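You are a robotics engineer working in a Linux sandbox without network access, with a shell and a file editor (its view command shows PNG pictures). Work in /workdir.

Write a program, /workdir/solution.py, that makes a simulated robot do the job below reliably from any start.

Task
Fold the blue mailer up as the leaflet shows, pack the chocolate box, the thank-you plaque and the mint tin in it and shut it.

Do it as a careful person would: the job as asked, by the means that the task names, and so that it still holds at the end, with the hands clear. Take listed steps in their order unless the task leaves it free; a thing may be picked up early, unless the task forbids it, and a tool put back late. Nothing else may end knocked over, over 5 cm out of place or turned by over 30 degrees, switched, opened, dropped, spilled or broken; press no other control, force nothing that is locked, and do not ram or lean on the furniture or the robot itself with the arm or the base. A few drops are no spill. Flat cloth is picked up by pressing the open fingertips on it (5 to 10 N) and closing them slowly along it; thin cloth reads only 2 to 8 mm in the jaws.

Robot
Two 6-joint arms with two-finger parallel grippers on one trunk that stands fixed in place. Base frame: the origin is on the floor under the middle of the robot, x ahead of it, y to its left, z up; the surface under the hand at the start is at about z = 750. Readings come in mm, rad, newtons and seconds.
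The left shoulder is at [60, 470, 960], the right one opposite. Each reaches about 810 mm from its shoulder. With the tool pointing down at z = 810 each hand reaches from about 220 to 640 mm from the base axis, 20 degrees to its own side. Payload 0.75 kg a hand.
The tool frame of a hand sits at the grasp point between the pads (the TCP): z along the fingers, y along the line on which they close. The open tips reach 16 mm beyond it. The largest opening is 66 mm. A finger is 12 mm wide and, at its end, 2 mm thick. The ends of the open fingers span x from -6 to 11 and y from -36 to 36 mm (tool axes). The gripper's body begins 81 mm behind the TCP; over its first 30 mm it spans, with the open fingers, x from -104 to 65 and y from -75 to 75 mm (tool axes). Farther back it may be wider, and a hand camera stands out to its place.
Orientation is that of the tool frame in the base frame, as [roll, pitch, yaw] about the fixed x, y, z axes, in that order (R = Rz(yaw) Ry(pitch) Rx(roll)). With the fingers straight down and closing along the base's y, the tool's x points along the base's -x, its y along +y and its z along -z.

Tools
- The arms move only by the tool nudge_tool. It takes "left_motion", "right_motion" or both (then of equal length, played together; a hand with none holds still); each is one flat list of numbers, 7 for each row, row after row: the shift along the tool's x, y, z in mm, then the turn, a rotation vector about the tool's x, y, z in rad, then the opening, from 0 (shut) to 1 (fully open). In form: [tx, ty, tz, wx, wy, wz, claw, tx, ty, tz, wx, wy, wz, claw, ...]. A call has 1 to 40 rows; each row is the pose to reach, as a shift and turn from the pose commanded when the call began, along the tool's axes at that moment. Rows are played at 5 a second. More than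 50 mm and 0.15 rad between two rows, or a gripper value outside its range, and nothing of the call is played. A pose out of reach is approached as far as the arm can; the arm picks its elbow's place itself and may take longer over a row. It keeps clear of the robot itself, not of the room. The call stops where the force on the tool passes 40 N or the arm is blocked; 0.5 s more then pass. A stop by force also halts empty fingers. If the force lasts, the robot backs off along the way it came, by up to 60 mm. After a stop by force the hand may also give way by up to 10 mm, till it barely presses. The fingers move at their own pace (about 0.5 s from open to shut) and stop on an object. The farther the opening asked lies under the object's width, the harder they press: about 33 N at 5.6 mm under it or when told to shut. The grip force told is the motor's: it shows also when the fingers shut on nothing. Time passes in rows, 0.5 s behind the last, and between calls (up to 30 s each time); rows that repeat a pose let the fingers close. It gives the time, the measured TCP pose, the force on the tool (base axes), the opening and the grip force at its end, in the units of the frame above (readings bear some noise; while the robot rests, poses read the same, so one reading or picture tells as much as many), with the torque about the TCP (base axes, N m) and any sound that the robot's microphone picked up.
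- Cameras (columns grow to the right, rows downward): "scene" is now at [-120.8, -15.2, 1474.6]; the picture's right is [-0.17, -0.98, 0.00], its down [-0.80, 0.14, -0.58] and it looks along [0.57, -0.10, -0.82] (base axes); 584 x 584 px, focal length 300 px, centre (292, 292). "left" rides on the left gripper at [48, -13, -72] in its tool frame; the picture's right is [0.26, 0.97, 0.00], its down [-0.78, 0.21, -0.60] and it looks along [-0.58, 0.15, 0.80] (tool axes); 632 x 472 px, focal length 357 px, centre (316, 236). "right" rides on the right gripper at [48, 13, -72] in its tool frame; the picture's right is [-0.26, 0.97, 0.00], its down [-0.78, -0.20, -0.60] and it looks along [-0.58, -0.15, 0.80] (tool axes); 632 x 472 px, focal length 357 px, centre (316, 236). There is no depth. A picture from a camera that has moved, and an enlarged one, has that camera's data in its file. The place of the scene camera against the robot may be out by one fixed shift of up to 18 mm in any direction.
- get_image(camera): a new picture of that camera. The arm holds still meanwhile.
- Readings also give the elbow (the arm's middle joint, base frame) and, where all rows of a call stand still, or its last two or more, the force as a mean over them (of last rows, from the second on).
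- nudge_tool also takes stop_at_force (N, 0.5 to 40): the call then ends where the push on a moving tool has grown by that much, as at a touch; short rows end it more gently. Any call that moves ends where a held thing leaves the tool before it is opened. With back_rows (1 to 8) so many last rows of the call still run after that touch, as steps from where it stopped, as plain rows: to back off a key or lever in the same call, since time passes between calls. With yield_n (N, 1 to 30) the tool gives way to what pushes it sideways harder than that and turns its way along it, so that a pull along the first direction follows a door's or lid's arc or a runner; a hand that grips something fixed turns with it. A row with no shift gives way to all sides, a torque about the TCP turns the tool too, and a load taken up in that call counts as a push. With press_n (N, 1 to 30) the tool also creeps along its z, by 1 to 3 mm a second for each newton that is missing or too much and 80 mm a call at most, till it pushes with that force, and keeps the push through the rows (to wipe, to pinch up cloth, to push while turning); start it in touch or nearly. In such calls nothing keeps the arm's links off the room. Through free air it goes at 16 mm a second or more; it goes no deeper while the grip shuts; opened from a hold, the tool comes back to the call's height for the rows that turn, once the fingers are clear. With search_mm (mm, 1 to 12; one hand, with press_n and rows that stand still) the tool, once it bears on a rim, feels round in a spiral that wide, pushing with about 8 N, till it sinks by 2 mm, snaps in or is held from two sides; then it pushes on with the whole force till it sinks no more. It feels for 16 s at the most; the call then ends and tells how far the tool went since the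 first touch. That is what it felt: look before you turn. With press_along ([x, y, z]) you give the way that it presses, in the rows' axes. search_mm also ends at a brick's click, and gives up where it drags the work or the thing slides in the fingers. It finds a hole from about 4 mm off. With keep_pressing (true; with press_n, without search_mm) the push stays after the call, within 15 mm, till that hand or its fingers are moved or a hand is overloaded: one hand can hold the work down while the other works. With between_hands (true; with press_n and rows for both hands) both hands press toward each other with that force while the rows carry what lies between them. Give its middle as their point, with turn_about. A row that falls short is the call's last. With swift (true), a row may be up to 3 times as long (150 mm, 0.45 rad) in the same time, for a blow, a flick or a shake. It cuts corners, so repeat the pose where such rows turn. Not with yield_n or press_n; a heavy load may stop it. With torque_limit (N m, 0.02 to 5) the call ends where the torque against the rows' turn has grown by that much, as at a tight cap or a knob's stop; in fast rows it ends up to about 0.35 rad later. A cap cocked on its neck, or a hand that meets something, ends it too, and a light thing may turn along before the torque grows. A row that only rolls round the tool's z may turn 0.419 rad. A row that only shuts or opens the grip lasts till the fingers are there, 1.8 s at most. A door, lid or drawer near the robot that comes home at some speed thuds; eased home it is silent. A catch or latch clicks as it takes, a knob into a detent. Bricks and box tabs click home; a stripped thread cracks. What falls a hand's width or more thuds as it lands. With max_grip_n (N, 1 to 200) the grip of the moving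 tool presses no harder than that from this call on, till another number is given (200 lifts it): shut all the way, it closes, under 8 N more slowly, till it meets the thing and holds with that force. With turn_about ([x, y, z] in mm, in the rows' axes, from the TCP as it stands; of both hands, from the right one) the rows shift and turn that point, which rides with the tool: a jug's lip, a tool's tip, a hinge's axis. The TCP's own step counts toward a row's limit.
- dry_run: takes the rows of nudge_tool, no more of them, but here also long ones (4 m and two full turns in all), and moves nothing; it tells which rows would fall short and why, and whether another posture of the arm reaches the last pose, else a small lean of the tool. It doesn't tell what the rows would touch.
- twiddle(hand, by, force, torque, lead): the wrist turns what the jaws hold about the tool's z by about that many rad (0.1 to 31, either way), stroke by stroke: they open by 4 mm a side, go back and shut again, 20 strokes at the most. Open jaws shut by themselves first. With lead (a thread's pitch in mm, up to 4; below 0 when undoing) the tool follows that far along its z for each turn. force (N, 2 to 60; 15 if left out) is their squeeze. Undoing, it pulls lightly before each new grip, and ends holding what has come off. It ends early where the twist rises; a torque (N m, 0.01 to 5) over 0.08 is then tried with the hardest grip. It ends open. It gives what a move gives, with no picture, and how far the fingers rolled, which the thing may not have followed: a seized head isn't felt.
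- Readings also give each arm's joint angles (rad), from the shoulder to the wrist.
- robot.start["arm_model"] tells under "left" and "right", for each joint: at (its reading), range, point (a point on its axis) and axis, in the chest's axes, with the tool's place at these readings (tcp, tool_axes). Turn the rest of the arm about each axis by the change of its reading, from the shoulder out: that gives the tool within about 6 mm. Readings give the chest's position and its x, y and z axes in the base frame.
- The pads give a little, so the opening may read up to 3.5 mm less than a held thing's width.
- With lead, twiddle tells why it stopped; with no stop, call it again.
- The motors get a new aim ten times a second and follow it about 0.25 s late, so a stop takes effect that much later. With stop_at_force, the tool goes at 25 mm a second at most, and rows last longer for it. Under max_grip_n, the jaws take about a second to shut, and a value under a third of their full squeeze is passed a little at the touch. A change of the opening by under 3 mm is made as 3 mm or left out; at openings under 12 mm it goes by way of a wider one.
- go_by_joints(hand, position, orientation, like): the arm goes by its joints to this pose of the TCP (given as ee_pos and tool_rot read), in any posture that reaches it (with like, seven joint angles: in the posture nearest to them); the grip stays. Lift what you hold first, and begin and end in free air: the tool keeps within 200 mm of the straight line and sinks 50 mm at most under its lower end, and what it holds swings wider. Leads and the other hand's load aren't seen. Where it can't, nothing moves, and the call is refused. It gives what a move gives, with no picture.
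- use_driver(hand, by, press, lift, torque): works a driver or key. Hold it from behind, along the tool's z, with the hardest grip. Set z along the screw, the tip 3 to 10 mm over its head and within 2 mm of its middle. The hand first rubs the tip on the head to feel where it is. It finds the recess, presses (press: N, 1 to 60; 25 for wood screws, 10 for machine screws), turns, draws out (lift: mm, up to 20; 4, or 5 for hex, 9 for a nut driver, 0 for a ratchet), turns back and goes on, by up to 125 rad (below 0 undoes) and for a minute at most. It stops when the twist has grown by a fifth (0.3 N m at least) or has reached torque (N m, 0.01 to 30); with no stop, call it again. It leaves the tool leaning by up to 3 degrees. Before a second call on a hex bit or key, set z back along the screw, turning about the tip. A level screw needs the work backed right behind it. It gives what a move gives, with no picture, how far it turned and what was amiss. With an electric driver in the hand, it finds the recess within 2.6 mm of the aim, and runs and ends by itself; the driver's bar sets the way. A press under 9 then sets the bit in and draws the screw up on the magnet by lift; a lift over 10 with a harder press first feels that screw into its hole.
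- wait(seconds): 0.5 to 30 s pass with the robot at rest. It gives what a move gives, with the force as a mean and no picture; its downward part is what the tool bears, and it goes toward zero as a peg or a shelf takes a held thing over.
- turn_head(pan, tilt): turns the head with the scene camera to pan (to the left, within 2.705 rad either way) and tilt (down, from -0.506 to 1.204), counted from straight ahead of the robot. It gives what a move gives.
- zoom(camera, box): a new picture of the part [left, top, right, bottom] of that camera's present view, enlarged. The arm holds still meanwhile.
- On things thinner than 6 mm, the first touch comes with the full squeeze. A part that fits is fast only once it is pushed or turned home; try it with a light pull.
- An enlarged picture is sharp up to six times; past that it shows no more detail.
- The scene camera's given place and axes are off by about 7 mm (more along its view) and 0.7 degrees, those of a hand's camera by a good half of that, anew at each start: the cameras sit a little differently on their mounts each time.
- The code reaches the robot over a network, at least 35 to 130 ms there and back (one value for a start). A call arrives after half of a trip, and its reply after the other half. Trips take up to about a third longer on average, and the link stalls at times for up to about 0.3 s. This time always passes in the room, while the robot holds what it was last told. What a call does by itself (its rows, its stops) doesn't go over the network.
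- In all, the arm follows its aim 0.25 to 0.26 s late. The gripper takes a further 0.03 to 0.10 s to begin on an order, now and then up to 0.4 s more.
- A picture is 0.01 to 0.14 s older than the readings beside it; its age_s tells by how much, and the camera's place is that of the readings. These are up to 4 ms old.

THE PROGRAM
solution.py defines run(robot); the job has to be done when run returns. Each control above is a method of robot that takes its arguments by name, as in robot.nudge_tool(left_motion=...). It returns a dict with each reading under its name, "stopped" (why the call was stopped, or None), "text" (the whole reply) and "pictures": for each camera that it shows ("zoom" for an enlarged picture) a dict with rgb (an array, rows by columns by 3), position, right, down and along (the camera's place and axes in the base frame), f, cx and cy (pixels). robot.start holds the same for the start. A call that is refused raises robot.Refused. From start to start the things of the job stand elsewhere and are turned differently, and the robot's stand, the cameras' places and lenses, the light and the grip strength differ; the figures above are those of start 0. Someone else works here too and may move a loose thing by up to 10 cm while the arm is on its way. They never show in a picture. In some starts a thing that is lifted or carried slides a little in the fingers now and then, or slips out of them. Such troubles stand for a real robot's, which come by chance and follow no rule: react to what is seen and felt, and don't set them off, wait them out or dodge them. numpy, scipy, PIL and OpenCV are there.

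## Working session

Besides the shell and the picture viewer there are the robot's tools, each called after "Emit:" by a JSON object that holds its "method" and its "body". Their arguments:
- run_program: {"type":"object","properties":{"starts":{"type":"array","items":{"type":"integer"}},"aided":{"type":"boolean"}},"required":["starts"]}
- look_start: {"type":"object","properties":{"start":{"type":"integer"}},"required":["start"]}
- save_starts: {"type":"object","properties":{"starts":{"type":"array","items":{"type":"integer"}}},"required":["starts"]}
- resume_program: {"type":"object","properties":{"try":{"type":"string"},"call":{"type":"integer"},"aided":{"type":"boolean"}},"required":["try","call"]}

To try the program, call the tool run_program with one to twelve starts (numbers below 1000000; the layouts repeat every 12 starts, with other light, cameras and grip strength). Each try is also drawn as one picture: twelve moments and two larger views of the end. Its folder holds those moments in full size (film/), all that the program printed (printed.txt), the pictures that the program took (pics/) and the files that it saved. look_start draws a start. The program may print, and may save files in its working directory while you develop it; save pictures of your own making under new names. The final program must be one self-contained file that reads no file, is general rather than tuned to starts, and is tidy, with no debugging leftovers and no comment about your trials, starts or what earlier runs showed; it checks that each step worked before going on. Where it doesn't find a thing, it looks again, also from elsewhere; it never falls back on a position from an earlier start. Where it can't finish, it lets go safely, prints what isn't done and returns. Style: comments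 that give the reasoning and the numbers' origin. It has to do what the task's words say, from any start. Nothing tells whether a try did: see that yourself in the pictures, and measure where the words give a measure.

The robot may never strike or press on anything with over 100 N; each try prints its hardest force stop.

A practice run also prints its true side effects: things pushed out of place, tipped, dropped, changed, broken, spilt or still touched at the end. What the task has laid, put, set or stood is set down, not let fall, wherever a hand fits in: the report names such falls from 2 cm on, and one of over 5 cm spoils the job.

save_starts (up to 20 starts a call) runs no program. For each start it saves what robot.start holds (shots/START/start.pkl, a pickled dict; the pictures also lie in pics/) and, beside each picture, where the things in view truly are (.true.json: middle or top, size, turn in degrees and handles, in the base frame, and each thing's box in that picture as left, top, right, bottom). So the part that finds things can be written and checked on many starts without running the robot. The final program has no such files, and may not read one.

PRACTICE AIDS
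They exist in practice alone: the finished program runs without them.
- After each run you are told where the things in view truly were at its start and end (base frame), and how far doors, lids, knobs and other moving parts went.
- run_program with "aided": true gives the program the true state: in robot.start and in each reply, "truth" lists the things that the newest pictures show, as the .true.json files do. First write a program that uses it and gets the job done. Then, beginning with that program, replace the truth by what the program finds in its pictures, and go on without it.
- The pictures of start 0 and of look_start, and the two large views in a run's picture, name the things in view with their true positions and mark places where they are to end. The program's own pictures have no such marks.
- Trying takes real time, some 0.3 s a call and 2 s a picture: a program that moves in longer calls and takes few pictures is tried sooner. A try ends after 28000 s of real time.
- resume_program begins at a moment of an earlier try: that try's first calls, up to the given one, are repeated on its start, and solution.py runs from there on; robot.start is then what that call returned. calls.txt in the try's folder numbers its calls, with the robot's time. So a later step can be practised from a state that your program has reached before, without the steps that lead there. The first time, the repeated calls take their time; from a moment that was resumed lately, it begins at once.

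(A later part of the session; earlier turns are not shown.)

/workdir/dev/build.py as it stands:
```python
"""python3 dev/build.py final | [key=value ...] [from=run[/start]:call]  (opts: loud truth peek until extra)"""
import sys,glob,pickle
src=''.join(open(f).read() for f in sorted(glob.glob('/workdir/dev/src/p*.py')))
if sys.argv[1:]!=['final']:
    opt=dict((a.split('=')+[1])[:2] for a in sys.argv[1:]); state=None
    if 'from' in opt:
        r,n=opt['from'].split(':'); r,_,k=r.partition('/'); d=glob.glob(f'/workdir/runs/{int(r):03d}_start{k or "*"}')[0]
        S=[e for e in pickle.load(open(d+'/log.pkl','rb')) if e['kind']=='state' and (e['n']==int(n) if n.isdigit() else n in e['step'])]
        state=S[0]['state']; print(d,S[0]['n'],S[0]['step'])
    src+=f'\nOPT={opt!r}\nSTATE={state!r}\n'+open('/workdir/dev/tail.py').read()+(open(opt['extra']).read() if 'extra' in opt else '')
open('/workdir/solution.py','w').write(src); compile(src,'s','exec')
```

```bash
cd /workdir && cat dev/src/p1.py dev/src/p3.py
```

```text
"""Folds a roll-end mailer from its flat blank, packs three things in it and shuts it.

The arms' readings are degrees off and the folds need millimetres, so the program first calibrates
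both arms and all cameras on the blank's known outline. After that the scene camera measures the
mailer's place and fold angles before and after every step, and a step that has not taken is redone.

Lengths are in mm, forces in N; angles are in degrees, except joint angles (rad).
"""
import re
from collections import defaultdict, namedtuple
from contextlib import suppress
from functools import partial

import cv2
import numpy as np
from scipy import ndimage
from scipy.spatial.transform import Rotation


class Trouble(Exception):
    """A step cannot go on as planned."""


# ---------------------------------------------------------------------------------- geometry

def rx(deg):
    c, s = np.cos(np.radians(deg)), np.sin(np.radians(deg))
    return np.array([[1, 0, 0], [0, c, -s], [0, s, c]])


def ry(deg):
    c, s = np.cos(np.radians(deg)), np.sin(np.radians(deg))
    return np.array([[c, 0, s], [0, 1, 0], [-s, 0, c]])


def rz(deg):
    c, s = np.cos(np.radians(deg)), np.sin(np.radians(deg))
    return np.array([[c, -s, 0], [s, c, 0], [0, 0, 1]])


def rotvec(matrix):
    return Rotation.from_matrix(matrix).as_rotvec()


def rotmat(vector):
    return cv2.Rodrigues(np.array(vector, float))[0]


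def unit(v):
    return np.asarray(v, float) / np.linalg.norm(v, axis=-1, keepdims=True)


def wrap(deg, period=360):
    return (deg + period / 2) % period - period / 2


def grid(*axes):
    """All combinations of the axes' values, one to a row."""
    return np.stack(np.meshgrid(*axes, indexing='ij'), -1).reshape(-1, len(axes))


TABLE = 750.0
DECK_X, DECK_Z = 168.0, 833.0     # front top edge of the robot's own deck, which overhangs the table


def placed(pose):
    """Rotation and origin of a frame that lies on the table at pose = (x, y, yaw)."""
    return rz(pose[2]), np.array([pose[0], pose[1], TABLE])


# ---------------------------------------------------------------------------------- the arms

HANDS = ('left', 'right')
SIDE = {'left': 1, 'right': -1}
OTHER = {'left': 'right', 'right': 'left'}

# Links and joint ranges from robot.start["arm_model"]. Both arms are built alike; the left one
# only counts three of its joints the other way round.
UPPER_ARM, FOREARM, WRIST_TO_TCP = np.array([59.55, 0, 300.0]), 300.0, 199.7
JOINT_MIN = np.array([-3.054, -1.815, 0.035, -3.054, -1.832, -3.054])
JOINT_MAX = np.array([3.054, 1.221, 3.106, 3.054, 2.199, 3.054])
JOINT_SIGN = {'left': np.array([-1, 1, 1, -1, 1, -1]), 'right': np.ones(6)}
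FLANGE = np.array([[0, 0, 1.0], [0, 1, 0], [-1, 0, 0]])
DOWN = np.diag([-1.0, 1, -1])
JAWS = 66.0
# The fingers in the tool frame, measured in the hand cameras' pictures: the end of the shut pair, and
# three edges near the end of an open one. A finger's outer flank slopes by 22 degrees.
FINGERTIP = np.array([2.8, 0, 15.4])
FINGER_EDGES = (((-0.1, 32.4, 15.4), (5.7, 32.4, 15.4)),
                ((-2.7, 32.6, 13.5), (-6.0, 33.4, 3.3)),
                ((8.1, 35.0, 13.5), (10.2, 39.2, 3.3)))


def shoulder(hand):
    return np.array([60.0, 470.0 * SIDE[hand], 960.0])


def chain(hand, q):
    """TCP, tool axes, joint axes and a point on each joint axis."""
    a = np.degrees(q)
    top, turn = shoulder(hand), rz(a[0])
    upper = turn @ ry(a[1])
    elbow = top + upper @ UPPER_ARM
    fore = upper @ ry(a[2] - 90)
    wrist = elbow + fore[:, 0] * FOREARM
    rolled = fore @ rx(a[3])
    end = rolled @ ry(a[4]) @ rx(a[5])
    axes = np.array([[0, 0, 1.0], turn[:, 1], turn[:, 1], fore[:, 0], rolled[:, 1], end[:, 0]])
    return wrist + end[:, 0] * WRIST_TO_TCP, end @ FLANGE, axes, np.array([top, top, elbow, wrist, wrist, wrist])


def forward(hand, q):
    return chain(hand, q)[:2]


def flipped(q):
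    """The other wrist posture that gives the same tool pose."""
    return q + [0, 0, 0, np.pi, -2 * q[4], np.pi]


def inverse(hand, tcp, rot, near=None):
    """Elbow-up joint angles: the wrist posture nearest to near, else the one bent downward."""
    wrist = tcp - rot[:, 2] * WRIST_TO_TCP - shoulder(hand)
    span, upper = np.linalg.norm(wrist), np.linalg.norm(UPPER_ARM)
    if not 30 < span < upper + FOREARM - 0.01:
        raise Trouble(f'the {hand} arm cannot reach that far')
    crank = np.arctan2(UPPER_ARM[0], UPPER_ARM[2])
    q1 = np.arctan2(wrist[1], wrist[0])
    q2 = (np.arctan2(np.hypot(*wrist[:2]), wrist[2]) - crank
          - np.arccos((upper**2 + span**2 - FOREARM**2) / (2 * upper * span)))
    q3 = np.pi + crank - np.arccos((upper**2 + FOREARM**2 - span**2) / (2 * upper * FOREARM))
    m = (rz(np.degrees(q1)) @ ry(np.degrees(q2 + q3) - 90)).T @ rot @ FLANGE.T
    q = np.array([q1, q2, q3, np.arctan2(m[1, 0], -m[2, 0]), np.arccos(np.clip(m[0, 0], -1, 1)),
                  np.arctan2(m[0, 1], m[0, 2])])
    if near is None:
        return q
    return min((near + wrap(k - near, 2 * np.pi) for k in (q, flipped(q))), key=lambda k: np.abs(k - near).sum())


def arm_balls(hand, q, opening):
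    """Balls (middle, radius) that together hold the arm, to tell what it hides."""
    tcp, rot, _, (top, _, elbow, wrist, _, _) = chain(hand, q)
    balls = [((0, s * (opening / 2 + y), z), r) for s in (1, -1) for y, z, r in ((0, 8, 11), (6, -12, 19), (12, -42, 28))]
    balls += [((0, y, -82), 34) for y in (-55, 0, 55)] + [((0, 0, z), 52) for z in (-130, -170, -210)]
    balls += [((50, 0, -82), 28), ((-40, 0, -118), 30), ((-85, 0, -114), 40)]
    links = np.r_[np.linspace(wrist, elbow, 7), np.linspace(elbow, top, 7)]
    return [(tcp + rot @ middle, r) for middle, r in balls] + [(middle, 52) for middle in links]


def tool(azimuth, tilt, roll=0):
    """Fingers that lean by tilt from straight down, toward azimuth.

    At roll 0 the jaws close level and the hand camera is underneath; at 180 it is on top.
    """
    return rz(azimuth) @ ry(-tilt) @ DOWN @ rz(roll)


# ---------------------------------------------------------------------------------- the mailer
# Its frame: origin on the table under the middle of the base, u toward the lid, v to the left.
# All sizes are measured on the flat blank; the creases lie in the card's middle plane.

CARD = 2.8
MID = CARD / 2
HALF_DEPTH, HALF_WIDTH = 56.5, 98.1     # from the middle of the base to its creases
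FRONT_EDGE, LID_CREASE, TUCK_CREASE = -130.5, 131.4, 241.4
WING_CREASE, WING_EDGE = 87.2, 152.0
INNER_EDGE = 251.5                      # free edge of an inner wall, between its tabs


class Panel:
    """A flat convex piece of the blank that turns up about hinge (two points, in the turn's sense)."""

    def __init__(self, parent, hinge, outline, cut):
        self.parent, self.outline = parent, np.array(outline, float)
        self.hinge = np.array([*hinge[0], 0.0])
        self.axis = unit(np.array([*hinge[1], 0.0]) - self.hinge)
        ends = np.roll(self.outline, -1, axis=0)
        self.normals = unit((ends - self.outline)[:, ::-1] * [1, -1])
        self.normals *= np.sign(((self.outline - self.outline.mean(0)) * self.normals).sum(1))[:, None]
        self.reach = (self.outline * self.normals).sum(1)
        # Points every 4 mm along the rim; cut has a "c" for each side that is a cut, not a crease.
        rim = [(*(a + unit(b - a) * along), 0, *normal, 0, kind == 'c')
               for a, b, normal, kind in zip(self.outline, ends, self.normals, cut)
               for length in [np.linalg.norm(b - a)] if length > 6
               for along in np.linspace(2.5, length - 2.5, int(length / 4))]
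        rim = np.array([p for p in rim if not is_notch_or_tab(*p[:2])], float)
        self.rim, self.outward, self.cut = rim[:, :3], rim[:, 3:6], rim[:, 6] > 0

    def outside(self, points):
        """How far points of the panel's plane lie outside it; below zero inside."""
        return (points[:, :2] @ self.normals.T - self.reach).max(1)


def is_notch_or_tab(u, v):
    return (u < FRONT_EDGE + 1 and abs(v) < 14) or (abs(v) > INNER_EDGE - 1 and 16 < abs(u) < 43)


def make_panels():
    def strip(near, far, half):
        return [(near, half), (far, half), (far, -half), (near, -half)]

    def across(u):
        return (u, 0), (u, -np.sign(u))

    tuck = [(TUCK_CREASE, 82), (284, 82), (295, 79), (304, 70.5), (307, 59)]
    panels = {
        'base': Panel(None, across(1), strip(-HALF_DEPTH, HALF_DEPTH, HALF_WIDTH), '----'),
        'front wall': Panel('base', across(-HALF_DEPTH), strip(-HALF_DEPTH, FRONT_EDGE, 94.9), '-c--'),
        'back wall': Panel('base', across(HALF_DEPTH), strip(HALF_DEPTH, LID_CREASE, 94.9), '----'),
        'lid': Panel('back wall', across(LID_CREASE), strip(LID_CREASE, TUCK_CREASE, WING_CREASE), '----'),
        'tuck flap': Panel('lid', across(TUCK_CREASE), tuck + [(u, -v) for u, v in tuck[::-1]], 'c' * 9 + '-')}
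    ear = [(59.3, 94.9), (59.3, 143), (63, 146.5), (113.5, 146.5), (127, 121), (128.5, 94.9)]
    wing = [(132, WING_CREASE), (134, 100), (137.5, 111), (146, 124), (160, 138), (178.5, WING_EDGE),
            (209.5, WING_EDGE), (231.5, WING_CREASE)]

    def band(near, far, half_near, half_far):
        return [(half_near, near), (half_far, far), (-half_far, far), (-half_near, near)]

    for hand, s in SIDE.items():
        for name, parent, outline, cut in (
                ('back ear', 'back wall', ear, 'ccccc-'),
                ('front ear', 'front wall', [(-u, v) for u, v in ear], 'ccccc-'),
                ('wing', 'lid', wing, 'ccccccc-'),
                ('outer wall', 'base', band(HALF_WIDTH, 173.3, 57.5, 57.5), 'c-c-'),
                ('wall top', hand + ' outer wall', band(173.3, 180.1, 53.5, 53.5), 'c-c-'),
                ('inner wall', hand + ' wall top', band(180.1, INNER_EDGE, 53.5, 50.7), 'ccc-')):
            crease = s * outline[0][1]
            panels[f'{hand} {name}'] = Panel(parent, ((0, crease), (s, crease)), np.array(outline) * [1, s], cut)
    return panels


PANELS = make_panels()


def panel_frames(pose, angles):
    """Rotation and origin that carry each panel from the flat blank to where it is folded."""
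    rot, origin = placed(pose)
    frames = {None: (rot, origin + [0, 0, MID])}
    for name, panel in PANELS.items():
        rot, origin = frames[panel.parent]
        turn = rotmat(np.radians(angles.get(name, 0)) * panel.axis)
        frames[name] = rot @ turn, origin + rot @ (panel.hinge - turn @ panel.hinge)
    del frames[None]
    return frames


# The things to pack, in the order of the stack: length, width and height.
THINGS = {'chocolate box': (110, 50, 17), 'thank-you plaque': (90, 52, 16), 'mint tin': (70, 45, 16)}
# Their colours against the table's grey, as log(red / green) and log(green / blue).
TINTS = {'chocolate box': (1.2, 0.0), 'thank-you plaque': (0.39, 0.48), 'mint tin': (-0.62, 0.35)}


# ---------------------------------------------------------------------------------- moving

# The joints are soft and have friction. Measured in free air and against the table, a joint rests
# lower than told by SAG, trails by LAG the way it last turned, and gives way by STIFFNESS (N m / rad).
SAG = np.radians([0, 0.7, 0.25, 0, 0.15, 0])
LAG = np.radians([0.1, 0.85, 0.47, 0.25, 0.2, 0.15])
STIFFNESS = np.array([50, 265, 227, 14, 45, 10.4])
UP = np.array([0, 0, 1.0])

# Where the working fingertip is to go, in the rig's frame, and the force it is to exert there.
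# rot and opening stay as they are if left out; rows sets the pace, a fifth of a second each.
Goal = namedtuple('Goal', 'tip rot opening rows force', defaults=(None, None, None, (0, 0, 0)))


def between(first, last, share):
    return first @ rotmat(share * rotvec(first.T @ last))


def turn_between(first, last):
    return np.linalg.norm(rotvec(first.T @ last))


class Arm:
    """Moves one fingertip to true places, by commanding what the soft, miscalibrated arm needs."""

    def __init__(self, rig, hand):
        self.rig, self.hand, self.side = rig, hand, SIDE[hand]
        self.opening = self.width()
        self.finger = 0         # the one that works: 1 or -1 along the tool's y, or 0 for their middle
        self.way_back = []      # joint angles and openings since the hand last stood free
        self.sent = self.reading()     # the commanded pose
        self.restart()

    def restart(self):
        """Goes on from where the arm really is."""
        self.q = self.joints()
        self.trail, self.bias, self.force = np.zeros(6), np.zeros(6), np.zeros(3)

    def width(self):
        return self.rig.reply[f'{self.hand}_width']

    def reading(self):
        reply = self.rig.reply
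        return (np.array(reply[f'{self.hand}_ee_pos']),
                Rotation.from_euler('xyz', reply[f'{self.hand}_tool_rot']).as_matrix())

    def joints(self):
        """The joint angles as read; the tool's pose gives them more finely than their own readings."""
        coarse = np.delete(self.rig.reply[f'{self.hand}_joint angles'], 2) * JOINT_SIGN[self.hand]
        return inverse(self.hand, *self.reading(), coarse)

    def tip_in_tool(self, opening):
        return FINGERTIP + [0, self.finger * opening / 2, 0]

    def tip_at(self, q):
        offsets, shift, _ = self.rig.calibration.arm(self.hand)
        (tcp, rot), (axes, origin) = forward(self.hand, q + offsets), self.rig.frame
        return (tcp + shift + rot @ self.tip_in_tool(self.opening) - origin) @ axes, axes.T @ rot

    def aim(self):
        """Where the fingertip is meant to be, and the tool's axes."""
        return self.tip_at(self.q)

    def miss(self):
        """How far the fingertip is from there."""
        return self.tip_at(self.joints())[0] - self.aim()[0]

    def balls(self):
        offsets, shift, _ = self.rig.calibration.arm(self.hand)
        return [(middle + shift, radius) for middle, radius in arm_balls(self.hand, self.joints() + offsets, self.width())]

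    def joints_for(self, tip, rot, opening, near=None, flip=False):
        offsets, shift, _ = self.rig.calibration.arm(self.hand)
        axes, origin = self.rig.frame
        tcp = origin + axes @ (tip - rot @ self.tip_in_tool(opening)) - shift
        q = inverse(self.hand, tcp, axes @ rot, None if near is None else near + offsets)
        q = (wrap(flipped(q), 2 * np.pi) if flip else q) - offsets
        if np.any(q < JOINT_MIN + 0.02) or np.any(q > JOINT_MAX - 0.02):
            raise Trouble(f'the {self.hand} arm would pass a joint limit')
        return q

    def plan(self, goals):
        """Joint angles, opening and force for each row of a way along straight lines."""
        (tip, rot), opening, force, q, steps = self.aim(), self.opening, self.force, self.q, []
        for goal in goals:
            to_tip, to_force = np.array(goal.tip, float), np.array(goal.force, float)
            to_rot = rot if goal.rot is None else goal.rot
            to_opening = opening if goal.opening is None else goal.opening
            rows = goal.rows or int(max(np.linalg.norm(to_tip - tip) / 30, turn_between(rot, to_rot) / 0.11)) + 1
            for share in np.arange(1, rows + 1) / rows:
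                width = opening + share * (to_opening - opening)
                q = self.joints_for(tip + share * (to_tip - tip), between(rot, to_rot, share), width, q)
                steps.append((q, width, force + share * (to_force - force)))
            tip, rot, opening, force = to_tip, to_rot, to_opening, to_force
        return steps

    def command(self, q, opening, force):
        """The pose to send so that the joints come to q and the fingertip exerts the force."""
        self.trail = np.clip(self.trail + (q - self.q) / np.radians(0.15), -1, 1)
        self.q, self.opening, self.force = q, opening, force
        tcp, rot, axes, points = chain(self.hand, q)
        torque = np.cross(axes, tcp + rot @ self.tip_in_tool(opening) - points) @ (self.rig.frame[0] @ force) / 1000
        return (*forward(self.hand, q - SAG + LAG * self.trail + self.bias + torque / STIFFNESS), opening)

    def go(self, *goals, **options):
        self.rig.move({self: goals}, **options)

    def bear(self, *goals):
        """Goes through goals that press ever harder, while the reading, friction and all, stays well off the 40 N stop."""
        for goal in goals:
            self.go(goal)
            if np.linalg.norm(self.rig.reply[f'{self.hand}_contact_force']) > 25:
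                break

    def learn(self, gain=0.8):
        """Makes up for the error that is left in free air. The first joint's is half friction."""
        self.bias = self.bias + gain * np.array([0.5, 1, 1, 1, 1, 1]) * (self.q - self.joints())

    def swing(self, tip, rot, opening, flip=False):
        """Goes to a new posture through free air, turning all joints evenly; flip bends the wrist upward."""
        goal = self.joints_for(np.array(tip, float), rot, opening, flip=flip)
        self.bias = np.zeros(6)
        if self.q[4] * goal[4] < 0:     # rows cannot lead the wrist through its straight posture
            straight = self.q + (goal - self.q) * self.q[4] / (self.q[4] - goal[4])
            bend = np.array([0, 0, 0, 0, 0.2 * np.sign(self.q[4]), 0])
            self._turn_joints(straight + bend, opening)
            self.hop(straight - bend)
        self._turn_joints(goal, opening)
        self.free()

    def _turn_joints(self, goal, opening):
        # A joint moves the fingers by up to 700 mm a radian; this keeps a row under about 40 mm.
        rows = int(np.linalg.norm((goal - self.q) * [17, 17, 14, 8, 8, 8])) + 1
        self.rig.play({self: [(q, opening, np.zeros(3)) for q in np.linspace(self.q, goal, rows + 1)[1:]]})

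    def hop(self, q):
        """A short move by joints."""
        self.trail = np.clip(self.trail + (q - self.q) / np.radians(0.15), -1, 1)
        self.q = q
        self.reset_command(*forward(self.hand, q))

    def reset_command(self, tcp, rot):
        """Rows count from the commanded pose, which no reading tells. After this it is known exactly."""
        self.sent, q = self.reading(), inverse(self.hand, tcp, rot, self.joints())
        self.rig.call('go_by_joints', hand=self.hand, position=tcp.tolist(),
                      orientation=Rotation.from_matrix(rot).as_euler('xyz').tolist(),
                      like=np.insert(q * JOINT_SIGN[self.hand], 2, 0).tolist())
        self.sent = tcp, rot

    def free(self):
        """Notes that the hand stands free here."""
        self.way_back = [(self.q, self.opening)]

    def back_off(self):
        """Returns along the way it came to where it last stood free."""
        steps = [(q, opening, np.zeros(3)) for q, opening in self.way_back[::-1]]
        if len(steps) > 1:
            self.rig.play({self: steps}, max_grip_n=200)
        self.free()


class Rig:
    """The robot, with its newest readings and the frame in which goals are given."""

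    def __init__(self, robot):
        self.robot, self.reply, self.heard = robot, robot.start, ''
        self.calibration, self.frame = Calibration(), placed((0, 0, 0))
        self.arms = [Arm(self, hand) for hand in HANDS]

    def call(self, control, **arguments):
        try:
            reply = getattr(self.robot, control)(**arguments)
        except self.robot.Refused as refusal:
            raise Trouble(f'{control} was refused: {refusal}') from None
        if 'left_ee_pos' in reply:
            self.reply = reply
        self.heard += ''.join(line for line in reply['text'].splitlines() if line.startswith('heard'))
        return reply

    def wait(self, seconds):
        self.call('wait', seconds=seconds)

    def move(self, ways, **options):
        """Plays a list of goals for each arm in ways, together."""
        self.play({arm: arm.plan(goals) for arm, goals in ways.items()}, **options)

    def play(self, plans, **options):
        count = max(map(len, plans.values()))
        plans = {arm: plan + plan[-1:] * (count - len(plan)) for arm, plan in plans.items()}
        held = {arm: (*arm.sent, arm.opening) for arm in self.arms}
        poses = {arm: [held[arm]] + [arm.command(*step) for step in plans[arm]] for arm in plans}
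        # A row may be 50 mm and 0.15 rad long at most; longer ones are split for both hands alike.
        rows = []
        for k in range(count):
            pairs = {arm: poses[arm][k:k + 2] for arm in plans}
            parts = 1 + int(max(max(np.linalg.norm(b[0] - a[0]) / 48, turn_between(a[1], b[1]) / 0.145)
                                for a, b in pairs.values()))
            rows += [(k, {arm: (a[0] + share * (b[0] - a[0]), between(a[1], b[1], share), a[2] + share * (b[2] - a[2]))
                          for arm, (a, b) in pairs.items()}) for share in np.arange(1, parts + 1) / parts]
        done = shortfalls = 0
        try:
            while done < len(rows):
                before = {arm: arm.sent for arm in plans}
                reply = self._send([row for _, row in rows[done:done + 40]], options)
                stop, short = reply['stopped'], next((reply[key] for key in reply if 'out of reach' in key), None)
                last = re.search(r'row (\d+)', stop or short or '')
                played = int(last[1]) - 1 if last else min(40, len(rows) - done)
                done += played
                if stop:     # every stop makes the present pose the commanded one, for both hands
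                    for arm in self.arms:
                        arm.sent = arm.reading()
                    # Card that slides out between the fingers is reported as lost, but that is meant to happen.
                    if 'held thing left' not in stop:
                        raise Trouble(stop)
                    rows = [(k, {**held, **row}) for k, row in rows]
                elif short:     # the call has ended somewhere in this row, which is left out
                    for arm in plans:
                        arm.reset_command(*(rows[done - 1][1][arm][:2] if played else before[arm]))
                    done, shortfalls = done + 1, shortfalls + 1
                    if shortfalls > 2:
                        raise Trouble(short)
        except Trouble:
            count = max(0, rows[min(done, len(rows) - 1)][0] - 2)
            for arm in self.arms:
                arm.restart()
            raise
        finally:
            for arm, plan in plans.items():
                arm.way_back += [step[:2] for step in plan[:count]]

    def _send(self, rows, options):
        motions = {f'{arm.hand}_motion': [float(number) for tcp, rot, opening in (row[arm] for row in rows)
                                          for number in (*(tcp - arm.sent[0]) @ arm.sent[1], *rotvec(arm.sent[1].T @ rot),
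                                                         np.clip(opening / JAWS, 0, 1))] for arm in rows[0]}
        reply = self.call('nudge_tool', **motions, **options)
        for arm, (tcp, rot, _) in rows[-1].items():
            arm.sent = tcp, rot
        return reply
```

```bash
cd /workdir && sed -n 300,495p dev/src/p4.py; cat dev/tail.py
```

```text
        if min(calibration.solve().values()) < 0.45:
            self.rig.calibration = Calibration()
            raise Trouble('the pictures do not agree with each other')
        lookout.pose, self.calibrated = calibration.poses[-1], True

    def bring_home(self):
        """Brings the mailer to where the arms reach it, and leaves it measured."""
        self.let_go()
        for _ in range(TRIES):
            self.lookout.survey()
            pose, angles = self.lookout.pose, self.lookout.angles
            distance, turn = apart(pose, HOME)
            # The flat blank takes the longest reaches; later there is more slack, most for a turn to the left.
            if angles['back wall'] < 20:
                near = distance < 7 and turn < 3
            elif len(self.packed) < len(THINGS):
                near = distance < 14 and pose[0] > HOME[0] - 8 and -4 < pose[2] < 9
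            else:
                near = distance < 30 and turn < 10
            if near:
                return
            goal = (*HOME[:2], pose[2] - np.clip(pose[2], -40, 40))
            way = np.linspace(pose, goal, int(distance / 8 + turn / 3) + 3)
            if angles['front wall'] > 70:
                self.tow(way)
            else:
                self.drag(way, (85, 120) if pose[0] < 330 and angles['back wall'] < 10 else (0, 130))
        raise Trouble('the mailer does not follow the fingers')

    def drag(self, way, spot):
        """Slides the blank along a way of poses under two fingertips, which grip card better than the table does."""
        def at(arm, pose, z, force=0, rows=None):
            rot, origin = placed(pose)
            tip = origin + rot @ [spot[0], spot[1] * arm.side, z - TABLE]
            return Goal(tip, tool(-50 * arm.side, 12), 0, rows, -force * UP)

        arms, self.rig.frame = self.rig.arms, placed(WORLD)
        for arm in arms:
            arm.finger = 0
            arm.swing(*at(arm, way[0], 90)[:3])
            arm.go(at(arm, way[0], 17))
            arm.learn()
        self.rig.move({arm: [at(arm, way[0], 3, 4, 3)] for arm in arms})
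        landed = {arm: arm.miss() for arm in arms}
        self.rig.move({arm: [at(arm, pose, 3, 4, 1) for pose in way] for arm in arms})
        # The soft arms lag; their readings tell by how much.
        ends = {arm: at(arm, way[-1], 3).tip + (landed[arm] - arm.miss()) * [1, 1, 0] for arm in arms}
        self.rig.move({arm: [Goal(end, rows=4, force=-4 * UP), Goal(end, rows=2), Goal(end + 37 * UP, rows=2),
                             Goal([380, 200 * arm.side, 130])] for arm, end in ends.items()})

    def tow(self, way):
        """Slides the box along a way of poses by its front wall. The hand leans away from a lowered lid."""
        arm = self.left if way[0][1] > HOME[1] + 30 else self.right
        grip = ry(self.lookout.angles['front wall']) @ [-58, 25 * arm.side, 0] + [-HALF_DEPTH, 0, MID]
        rot = tool(-90 * arm.side, 0 if self.lid_opening() > 102 else 50)
        self.aside(arm, rot, 36)
        arm.go(Goal([grip[0], 150 * arm.side, 115]), Goal(grip + 40 * UP))
        arm.learn()
        arm.go(Goal(grip, rows=3), Goal(grip, opening=0, rows=4), max_grip_n=FULL_GRIP)
        self.rig.frame = placed(way[-1])
        arm.go(Goal(grip, rot, rows=len(way)), Goal(grip, rows=3))
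        arm.learn(1)
        arm.go(Goal(grip, rows=3), Goal(grip, opening=36, rows=3), Goal(grip + 45 * UP),
               Goal([grip[0], 150 * arm.side, 115]), Goal([-20, 200 * arm.side, 130]))

    # -- folding

    def pry(self, arm, hinge, outward, length, rot, top, stiffness):
        """Lifts a panel that lies flat: a fingertip pushes on its cut edge and takes it up by friction."""
        beside = np.r_[hinge, 0] + (length + 8) * np.array(outward)
        arm.go(Goal(beside + 40 * UP, rot(0), JAWS), Goal(beside + 14 * UP, rows=2))
        arm.learn()
        arm.go(Goal(beside, rows=3, force=-2 * UP), arc(hinge, outward, 0, length, 6, -2, 0.4, rows=4))
        arm.go(*[arc(hinge, outward, angle, length, 5.5, 1 + stiffness * crease_force(angle, length), 0.4,
                     rot=rot(angle), rows=1) for angle in (3, 6, 9, 12, 16, *range(20, top + 1, 5))])

    def lift_wing(self):
        """The right wing is the handle by which a finger gets under the lid."""
        left, right, hinge, outward = self.left, self.right, (188, -WING_CREASE), (0, -1, 0)
        length = WING_EDGE - WING_CREASE
        self.bring_home()
        left.finger, right.finger = 0, -1
        left.swing([175, 60, 50], tool(-40, 36), 0)
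        right.swing([188, -160, 50], ry(-4) @ tool(90, 24, 90), JAWS)
        self.press_down(left, (175, 60), 10)
        self.pry(right, hinge, outward, length, lambda angle: None, 40, 0.1)
        self.rig.wait(3)
        right.go(arc(hinge, outward, 37, length + 16, rows=2), Goal([150, -220, 50]))
        left.go(Goal([175, 60, 50]), Goal([-10, 110, 60]))

    def fold_back_wall(self):
        """Lifts lid and back wall together on one finger, pinches the lid, and with it folds the wall far over."""
        left, right, crease, height = self.left, self.right, np.array([HALF_DEPTH, 0, MID]), LID_CREASE - HALF_DEPTH

        def fork(angle, radius, v, tilt, rows=2, above=0):
            rot = ry(-min(angle, 16 + 0.6 * angle)) @ tool(90, tilt, 90)
            return Goal(crease + ry(-angle) @ [radius, v, above], rot, JAWS, rows,
                        ry(-angle) @ UP * crease_force(angle, radius))

        def on_lid(wall, lid, opening, force, rows=2, under=0):
            tip = crease + ry(-wall) @ [height, -74, 0] + ry(-lid) @ [22, 0, -under]
            return Goal(tip, rx(-25) @ ry(-lid) @ tool(90, 90, 90), opening, rows, force)

        left.finger, right.finger = 0, -1
        left.swing([-43, 35, 45], tool(-12, 39, 90), 0)
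        right.go(Goal([150, -175, 35]), fork(0, 92, -150, 55, None, 20), fork(0, 92, -148, 55, 2, 9))
        right.learn(0.7)
        self.press_down(left, (-43, 35), 18)
        right.go(fork(0, 92, -146, 55, 2, 1.5), fork(0, 92, -95, 55, 6, 1.5),
                 *[fork(*place) for place in ((8, 92, -93, 58), (16, 92, -91, 65), (25, 92, -88, 72), (35, 92, -84, 80),
                                              (45, 93, -80, 82), (55, 93, -80, 82), (65, 93, -80, 82))],
                 *[on_lid(angle, angle, JAWS, ry(-angle) @ UP * 2.5, under=MID) for angle in (80, 92, 105)])
        right.go(on_lid(105, 105, 0, ry(-105) @ UP * 2.5, 5, MID), max_grip_n=FULL_GRIP)
        right.finger = 0
        right.go(on_lid(120, 105, 0, (-2, 0, -3)), on_lid(135, 100, 0, (-1, 0, -5)))
        right.bear(*[on_lid(wall, 96, 0, -down * UP) for wall, down in ((146, 9), (150, 10), (153, 11), (156, 12))])
        self.rig.wait(8)     # the crease sets while it is held
        right.go(*[on_lid(wall, lid, 0, (-ahead, 0, -down)) for wall, lid, ahead, down in
                   ((146, 95, 0, 5), (135, 92, 0, 2), (120, 85, 0.5, 1), (105, 75, 0.5, 0), (88, 60, 0, 0))])
        tip, rot = right.aim()
        right.go(Goal(tip, opening=40, rows=3), Goal(tip - 110 * rot[:, 2]), Goal([100, -230, 130], opening=JAWS))
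        left.go(Goal([-43, 35, 50]), Goal([-50, 120, 70]))

    def fold_front_wall(self):
        left, right, hinge, outward = self.left, self.right, (-HALF_DEPTH, 60), (-1, 0, 0)

        def rot(angle):     # leans away from the holding hand as the wall comes over
            return rx(np.interp(angle, [50, 100], [8, 28])) @ tool(0, 12, -90)

        def behind(angle, share=1.0, rows=1):
            return arc(hinge, outward, angle, 60, 0, share * crease_force(angle, 60), rot=rot(angle), rows=rows,
                       opening=np.interp(angle, [90, 130], [JAWS, 23]))

        left.finger, right.finger = 0, 1
        left.swing([-10, 110, 45], tool(-75, 38, -90), 0)
        right.swing([-120, -130, 90], rot(0), JAWS)
        left.go(Goal([34, 84, 30]))
        self.press_down(left, (33, 84), 19)
        if self.lookout.angles['front wall'] < 15:
            self.pry(right, hinge, outward, -FRONT_EDGE - HALF_DEPTH, rot, 50, 1)
        right.go(arc(hinge, outward, 48, 90, rows=None), arc(hinge, outward, 10, 84, rows=3), behind(10, 0, 2),
                 *[behind(angle, rows=2 if angle < 50 else 1) for angle in (*range(20, 131, 10), 136, 143, 150)])
        self.rig.wait(7)
        right.go(*[behind(angle, max(0, angle - 88) / 70) for angle in range(140, 59, -10)],
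                 Goal([-95, 60, 110], opening=JAWS), Goal([-95, -150, 110]), Goal([-20, -200, 130]))
        left.go(Goal([34, 84, 8], rows=3), Goal([34, 84, 33]), Goal([0, 110, 110]), Goal([-20, 200, 130]))

    def fold_ear(self, arm, end):
        """One finger wraps the ear round onto its wall while the other goes behind the wall; then they pinch."""
        s, rot = arm.side, tool(-90 * arm.side, 67)

        def at(inside, v, opening=0, rows=None, force=(0, 0), z=27):
            return Goal([end * (HALF_DEPTH - inside), s * v, z], rot, opening, rows, [-end * force[0], -s * force[1], 0])

        self.hold_down(self.other(arm), -s * 10)
        if turn_between(arm.aim()[1], rot) > 0.3:
            self.aside(arm, rot, 0, flip=True)
        arm.finger = -end * s
        arm.go(Goal([arm.aim()[0][0], s * 180, 52], rot, 0), at(-55, 180, z=42), at(-55, 165))
        arm.learn()
        arm.go(at(-54, 122), *[at(inside, v, opening, 2, force) for inside, v, opening, force in (
            (-36, 123, 0, (0.5, 0)), (-18, 129, 0, (1, -0.3)), (0, 131, 0, (1, 0)), (16, 126, 20, (1, 0.5)),
            (24, 112, 46, (0.5, 1.5)), (26, 95, 56, (0, 2)), (24, 80, 56, (0, 2)), (18, 70, 40, (0, 2)), (12, 68, 26, (0, 1)))])
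        arm.go(at(4, 68, 4.6, 3), max_grip_n=FULL_GRIP)
        self.rig.wait(0.5)
        arm.go(at(30, 70, 53, 3), at(46, 80, JAWS, 2), at(48, 180, JAWS))

    def other(self, arm):
        return self.right if arm is self.left else self.left

    @staticmethod
    def over_side(arm, v, z, tilt, opening=0, force=(0, 0), rows=None):
        """A goal across the middle of a side wall. With opening None the lower finger stays on the wall's outside."""
        s = arm.side
        if opening is None:
            opening = (100 - v) / np.cos(np.radians(tilt))
        # The turn and the lean keep the gripper's body off the lid and the other hand.
        rot = (rz(s * np.interp(tilt, [20, 60], [0, 12])) @ ry(-np.interp(tilt, [0, 55], [12, 0]))
               @ tool(-90 * s, tilt, -90 * s))
        return Goal([0, s * v, z], rot, opening, rows, [0, -s * force[0], -force[1]])

    def raise_side(self, arm):
        """Pries up the inner wall, stands the whole side up from below, and bends it flat over the ears."""
        s, outward, at = arm.side, (0, arm.side, 0), partial(self.over_side, arm)

        def rot(tilt):
            return tool(-90 * s, tilt, -90 * s)

        self.hold_down(self.other(arm), -s * 52)
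        self.aside(arm, rot(20), JAWS)
        arm.finger = s
        arm.swing([0, s * 260, 60], rot(20), JAWS)
        if self.lookout.angles[f'{arm.hand} inner wall'] < 15:
            self.pry(arm, (0, s * 176.7), outward, INNER_EDGE - 176.7, lambda angle: None, 50, 0.1)
            arm.go(arc((0, s * 176.7), outward, 46, 92, rows=2))
        arm.go(Goal([0, s * 330, 60], rot(30)))


# ======================= development only
import pickle, time, traceback
np.set_printoptions(suppress=True, linewidth=220)
DEV = dict(n=0, log=[], lines=[], truth=[], true={}, gauge=None, job=None)
NM = lambda n: n[12:].replace('lid wing', 'wing')
SH = lambda n: ''.join(w[0] for w in n.split()) if n != 'lid' else 'lid'
def say(*a):
    line = f"{DEV['n']} " + ' '.join(str(x) for x in a); DEV['lines'].append(line)
    if OPT.get('loud'): print(line)
_call = Rig.call
def call(self, control, **a):
    r = _call(self, control, **a); DEV['n'] += 1
    if r.get('truth') and control in ('zoom', 'get_image'):
        DEV['truth'] = r['truth']; DEV['true'].update({NM(t['name']): t['now'] for t in r['truth'] if 'now' in t})
    extra = [l for l in r['text'].split('\n') if l.startswith('heard')] + [f'{k} {r[k]}' for k in r if 'reach' in k]
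    if extra or r.get('stopped'): say('   ', *extra, (r.get('stopped') or '')[:70])
    DEV['log'].append(dict(n=DEV['n'], kind=control, r={k: v for k, v in r.items() if k not in ('text', 'pictures')}, frame=self.frame,
                           pics={k: dict(p, rgb=cv2.imencode('.png', p['rgb'])[1]) for k, p in r.get('pictures', {}).items() if control in ('zoom', 'get_image') and not DEV.get('peeking')},
                           arms={a.hand: (a.q, a.opening, a.finger, a.force) for a in getattr(self, 'arms', [])},
                           servo={a.hand: (a.trail, a.bias, getattr(a, 'told', None)) for a in getattr(self, 'arms', [])}))
    return r
Rig.call = call
_command = Arm.command
def command(self, *a):
    self.told = _command(self, *a); return self.told
Arm.command = command
def true_pose():
    M = {'left outer wall': (0, 98.1), 'right outer wall': (0, -98.1), 'front wall': (-56.5, 0), 'back wall': (56.5, 0)}; A = []; B = []; yaws = []
    for t in DEV['truth']:
        k = t['name'][12:]
        if k in M: A.append(M[k]); B.append(t['pivot'][:2])
        if t['name'] == 'blue mailer': A.append((0, 0)); B.append(t['centre'][:2]); yaws.append(t['yaw'] + 90.)
    if not A or not yaws: return None
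    A = np.array(A, float); B = np.array(B, float); a = A - A.mean(0); b = B - B.mean(0)
    if len(A) > 2: yaws.append(np.degrees(np.arctan2((a[:, 0] * b[:, 1] - a[:, 1] * b[:, 0]).sum(), (a * b).sum())))
    yaw = yaws[-1] + wrap(yaws[0] - yaws[-1], 180) / 2
    return np.r_[B.mean(0) - rz(yaw)[:2, :2] @ A.mean(0), yaw]
def gauged(p):
    if DEV['gauge'] is None: return p
    est, tru = DEV['gauge']; return np.r_[est[:2] + rz(est[2] - tru[2])[:2, :2] @ (p[:2] - tru[:2]), p[2] + est[2] - tru[2]]
_survey = Lookout.survey
def survey(self, *outs):
    before = (self.pose.copy(), dict(self.angles)); n0 = DEV['n']; t0 = time.process_time(); view = None
    try: view = _survey(self, *outs)
    except Trouble:
        say('SURVEY FAILED')
        if not OPT.get('truth'): raise
    finally:
        tp = true_pose()
        DEV['log'].append(dict(n=DEV['n'], n0=n0, kind='survey', before=before, outs=outs, pose=self.pose.copy(), angles=dict(self.angles), tp=None if tp is None else gauged(tp),
                               ta=dict(DEV['true']), values=self.rig.calibration.values, balls=[b for a in self.rig.arms for b in a.balls()]))
    fresh = {NM(t['name']): t['now'] for t in DEV['truth'] if 'now' in t}; DEV['log'][-1]['fresh'] = fresh
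    names = [n for n in PANELS if any(n in o for o in outs) or abs(self.angles[n] - fresh.get(n, self.angles[n])) > 7 and n in ('lid', 'back wall', 'front wall', 'tuck flap') or n == 'lid' and outs and self.angles['back wall'] > 45]
    say('  at', self.pose.round(1), '' if tp is None else f'err {(self.pose - gauged(tp)).round(1)}', *[f"{SH(n)}={self.angles[n]:.0f}" + (f"/{fresh[n]:.0f}" if n in fresh else '') for n in names],
        f"{DEV['n'] - n0} looks" if DEV['n'] - n0 > 1 else '')
    if OPT.get('truth') and tp is not None and DEV['gauge'] is not None:
        if max(apart(self.pose, gauged(tp))) > 4: self.pose = gauged(tp)
        self.angles = {**self.angles, **fresh}; self.rig.frame = placed(self.pose)
    return view
Lookout.survey = survey
_find = Lookout.find
def find(self, name, *a, **k):
    p = _find(self, name, *a, **k)
    for t in DEV['truth']:
        if t['name'] == name:
            e = p[:3] - gauged(np.array([*t['centre'][:2], t['yaw']], float)); e[2] = wrap(e[2], 180)
            if np.abs(e).max() > 3: say('  find', name, p.round(), 'err', e.round(1))
    return p
Lookout.find = find
_solve = Calibration.solve
def solve(self):
    r = _solve(self); tp = true_pose()
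    if tp is not None: DEV['gauge'] = self.poses[-1].copy(), tp
    say('  cal', {k: round(float(v), 2) for k, v in r.items()}, self.values[:6].round(1), self.values[15:21].round(1), '' if tp is None else (self.poses[-1] - tp).round(1)); return r
Calibration.solve = solve
def snapshot(job):
    return pickle.dumps(dict(n=DEV['n'], true=DEV['true'], gauge=DEV['gauge'], frame=job.rig.frame, values=job.rig.calibration.values, mounts=job.rig.calibration.mounts,
        arms=[{k: v for k, v in a.__dict__.items() if k != 'rig'} for a in job.rig.arms], look={k: v for k, v in job.lookout.__dict__.items() if k not in ('rig', 'whole', 'pan')},
        holder=job.holder and job.holder.hand, heard=job.rig.heard, job={k: v for k, v in job.__dict__.items() if k not in ('rig', 'left', 'right', 'lookout', 'holder')}))
def restore(job, blob):
    s = pickle.loads(blob); DEV.update(n=s['n'], true=s['true'], gauge=s['gauge']); job.rig.frame = s['frame']; job.rig.calibration.values = s['values']; job.rig.calibration.mounts = s['mounts']
    for a, d in zip(job.rig.arms, s['arms']): a.__dict__.update(d)
    job.lookout.__dict__.update(s['look']); job.__dict__.update(s['job']); job.holder = s['holder'] and getattr(job, s['holder']); job.rig.heard = s.get('heard', 'click'); job.pressed = s['job'].get('pressed', 1)
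class Enough(Exception): pass
_attempt = Job.attempt
def attempt(self, name, action):
    if getattr(action, 'func', None) not in (self.lookout.survey, self.inspect_lid) and name != 'clear the hands':
        DEV['log'].append(dict(n=DEV['n'], kind='state', step=name, state=snapshot(self)))
        if OPT.get('until') and OPT['until'] in name: raise Enough
        say(name.upper(), f"t={self.rig.reply['time_s']:.0f}")
    def logged():
        try: action()
        except Trouble as t: say('  TROUBLE', str(t)[:90], [(f.name, f.lineno) for f in traceback.extract_tb(t.__traceback__)][1:3]); raise
    _attempt(self, name, logged)
Job.attempt = attempt
_inspect = Job.inspect_lid
def inspect_lid(self, *a):
    _inspect(self, *a); say('  side view', *[f"{SH(n)}={self.lookout.angles[n]:.0f}/{DEV['true'].get(n, 0):.0f}" for n in ('lid', 'tuck flap')], *[f'{SH(n)}={v:.0f}' for n, v in DEV['true'].items() if abs(v - 90) > 4 and n not in ('lid', 'tuck flap')])
Job.inspect_lid = inspect_lid
def peek(tag='', cam='scene'):
    """truth of the moment, for practice"""
    job = DEV['job']; old = dict(DEV['true']); DEV['peeking'] = 1; job.rig.call('get_image', camera=cam); DEV['peeking'] = 0; tp = true_pose()
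    say('   ', tag, '' if tp is None else gauged(tp).round(1), *[f'{SH(n)}={v:.0f}' for n, v in DEV['true'].items() if abs(v - old.get(n, 0)) > 1.5],
        *[f"{a.hand[0]}{(a.aim()[0] + a.miss()).round(1)} miss{a.miss().round(1)} w{a.width()}" for a in job.rig.arms if abs(a.aim()[0][1]) < 280 and a.aim()[0][2] < 220])
if OPT.get('peek'):
    _play = Rig.play
    def play(self, plans, **o):
        _play(self, plans, **o)
        if min(a.aim()[0][2] for a in plans) < 200: peek()
    Rig.play = play
_run = run
_init = Job.__init__
def init(self, robot):
    _init(self, robot); DEV['job'] = self
    if STATE: restore(self, STATE)
Job.__init__ = init
def run(robot):
    try: undone = Job(robot).run(); say('NOT DONE: ' + undone[0] if undone else 'DONE'); print(DEV['lines'][-1])
    except Enough: pass
    except Exception as e:
        print('ERROR', repr(e)[:200], [(f.name, f.lineno) for f in traceback.extract_tb(e.__traceback__)][-5:])
    finally:
        pickle.dump(DEV['log'], open('log.pkl', 'wb')); open('dev.txt', 'w').write('\n'.join(DEV['lines']) + '\n')
```

```bash
cd /workdir && python3 dev/build.py && ls runs | tail -8
```

```text
068_start3
069_start3
070_start0
070_start1
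070_start4
070_start5
071_start1
072_start0
```

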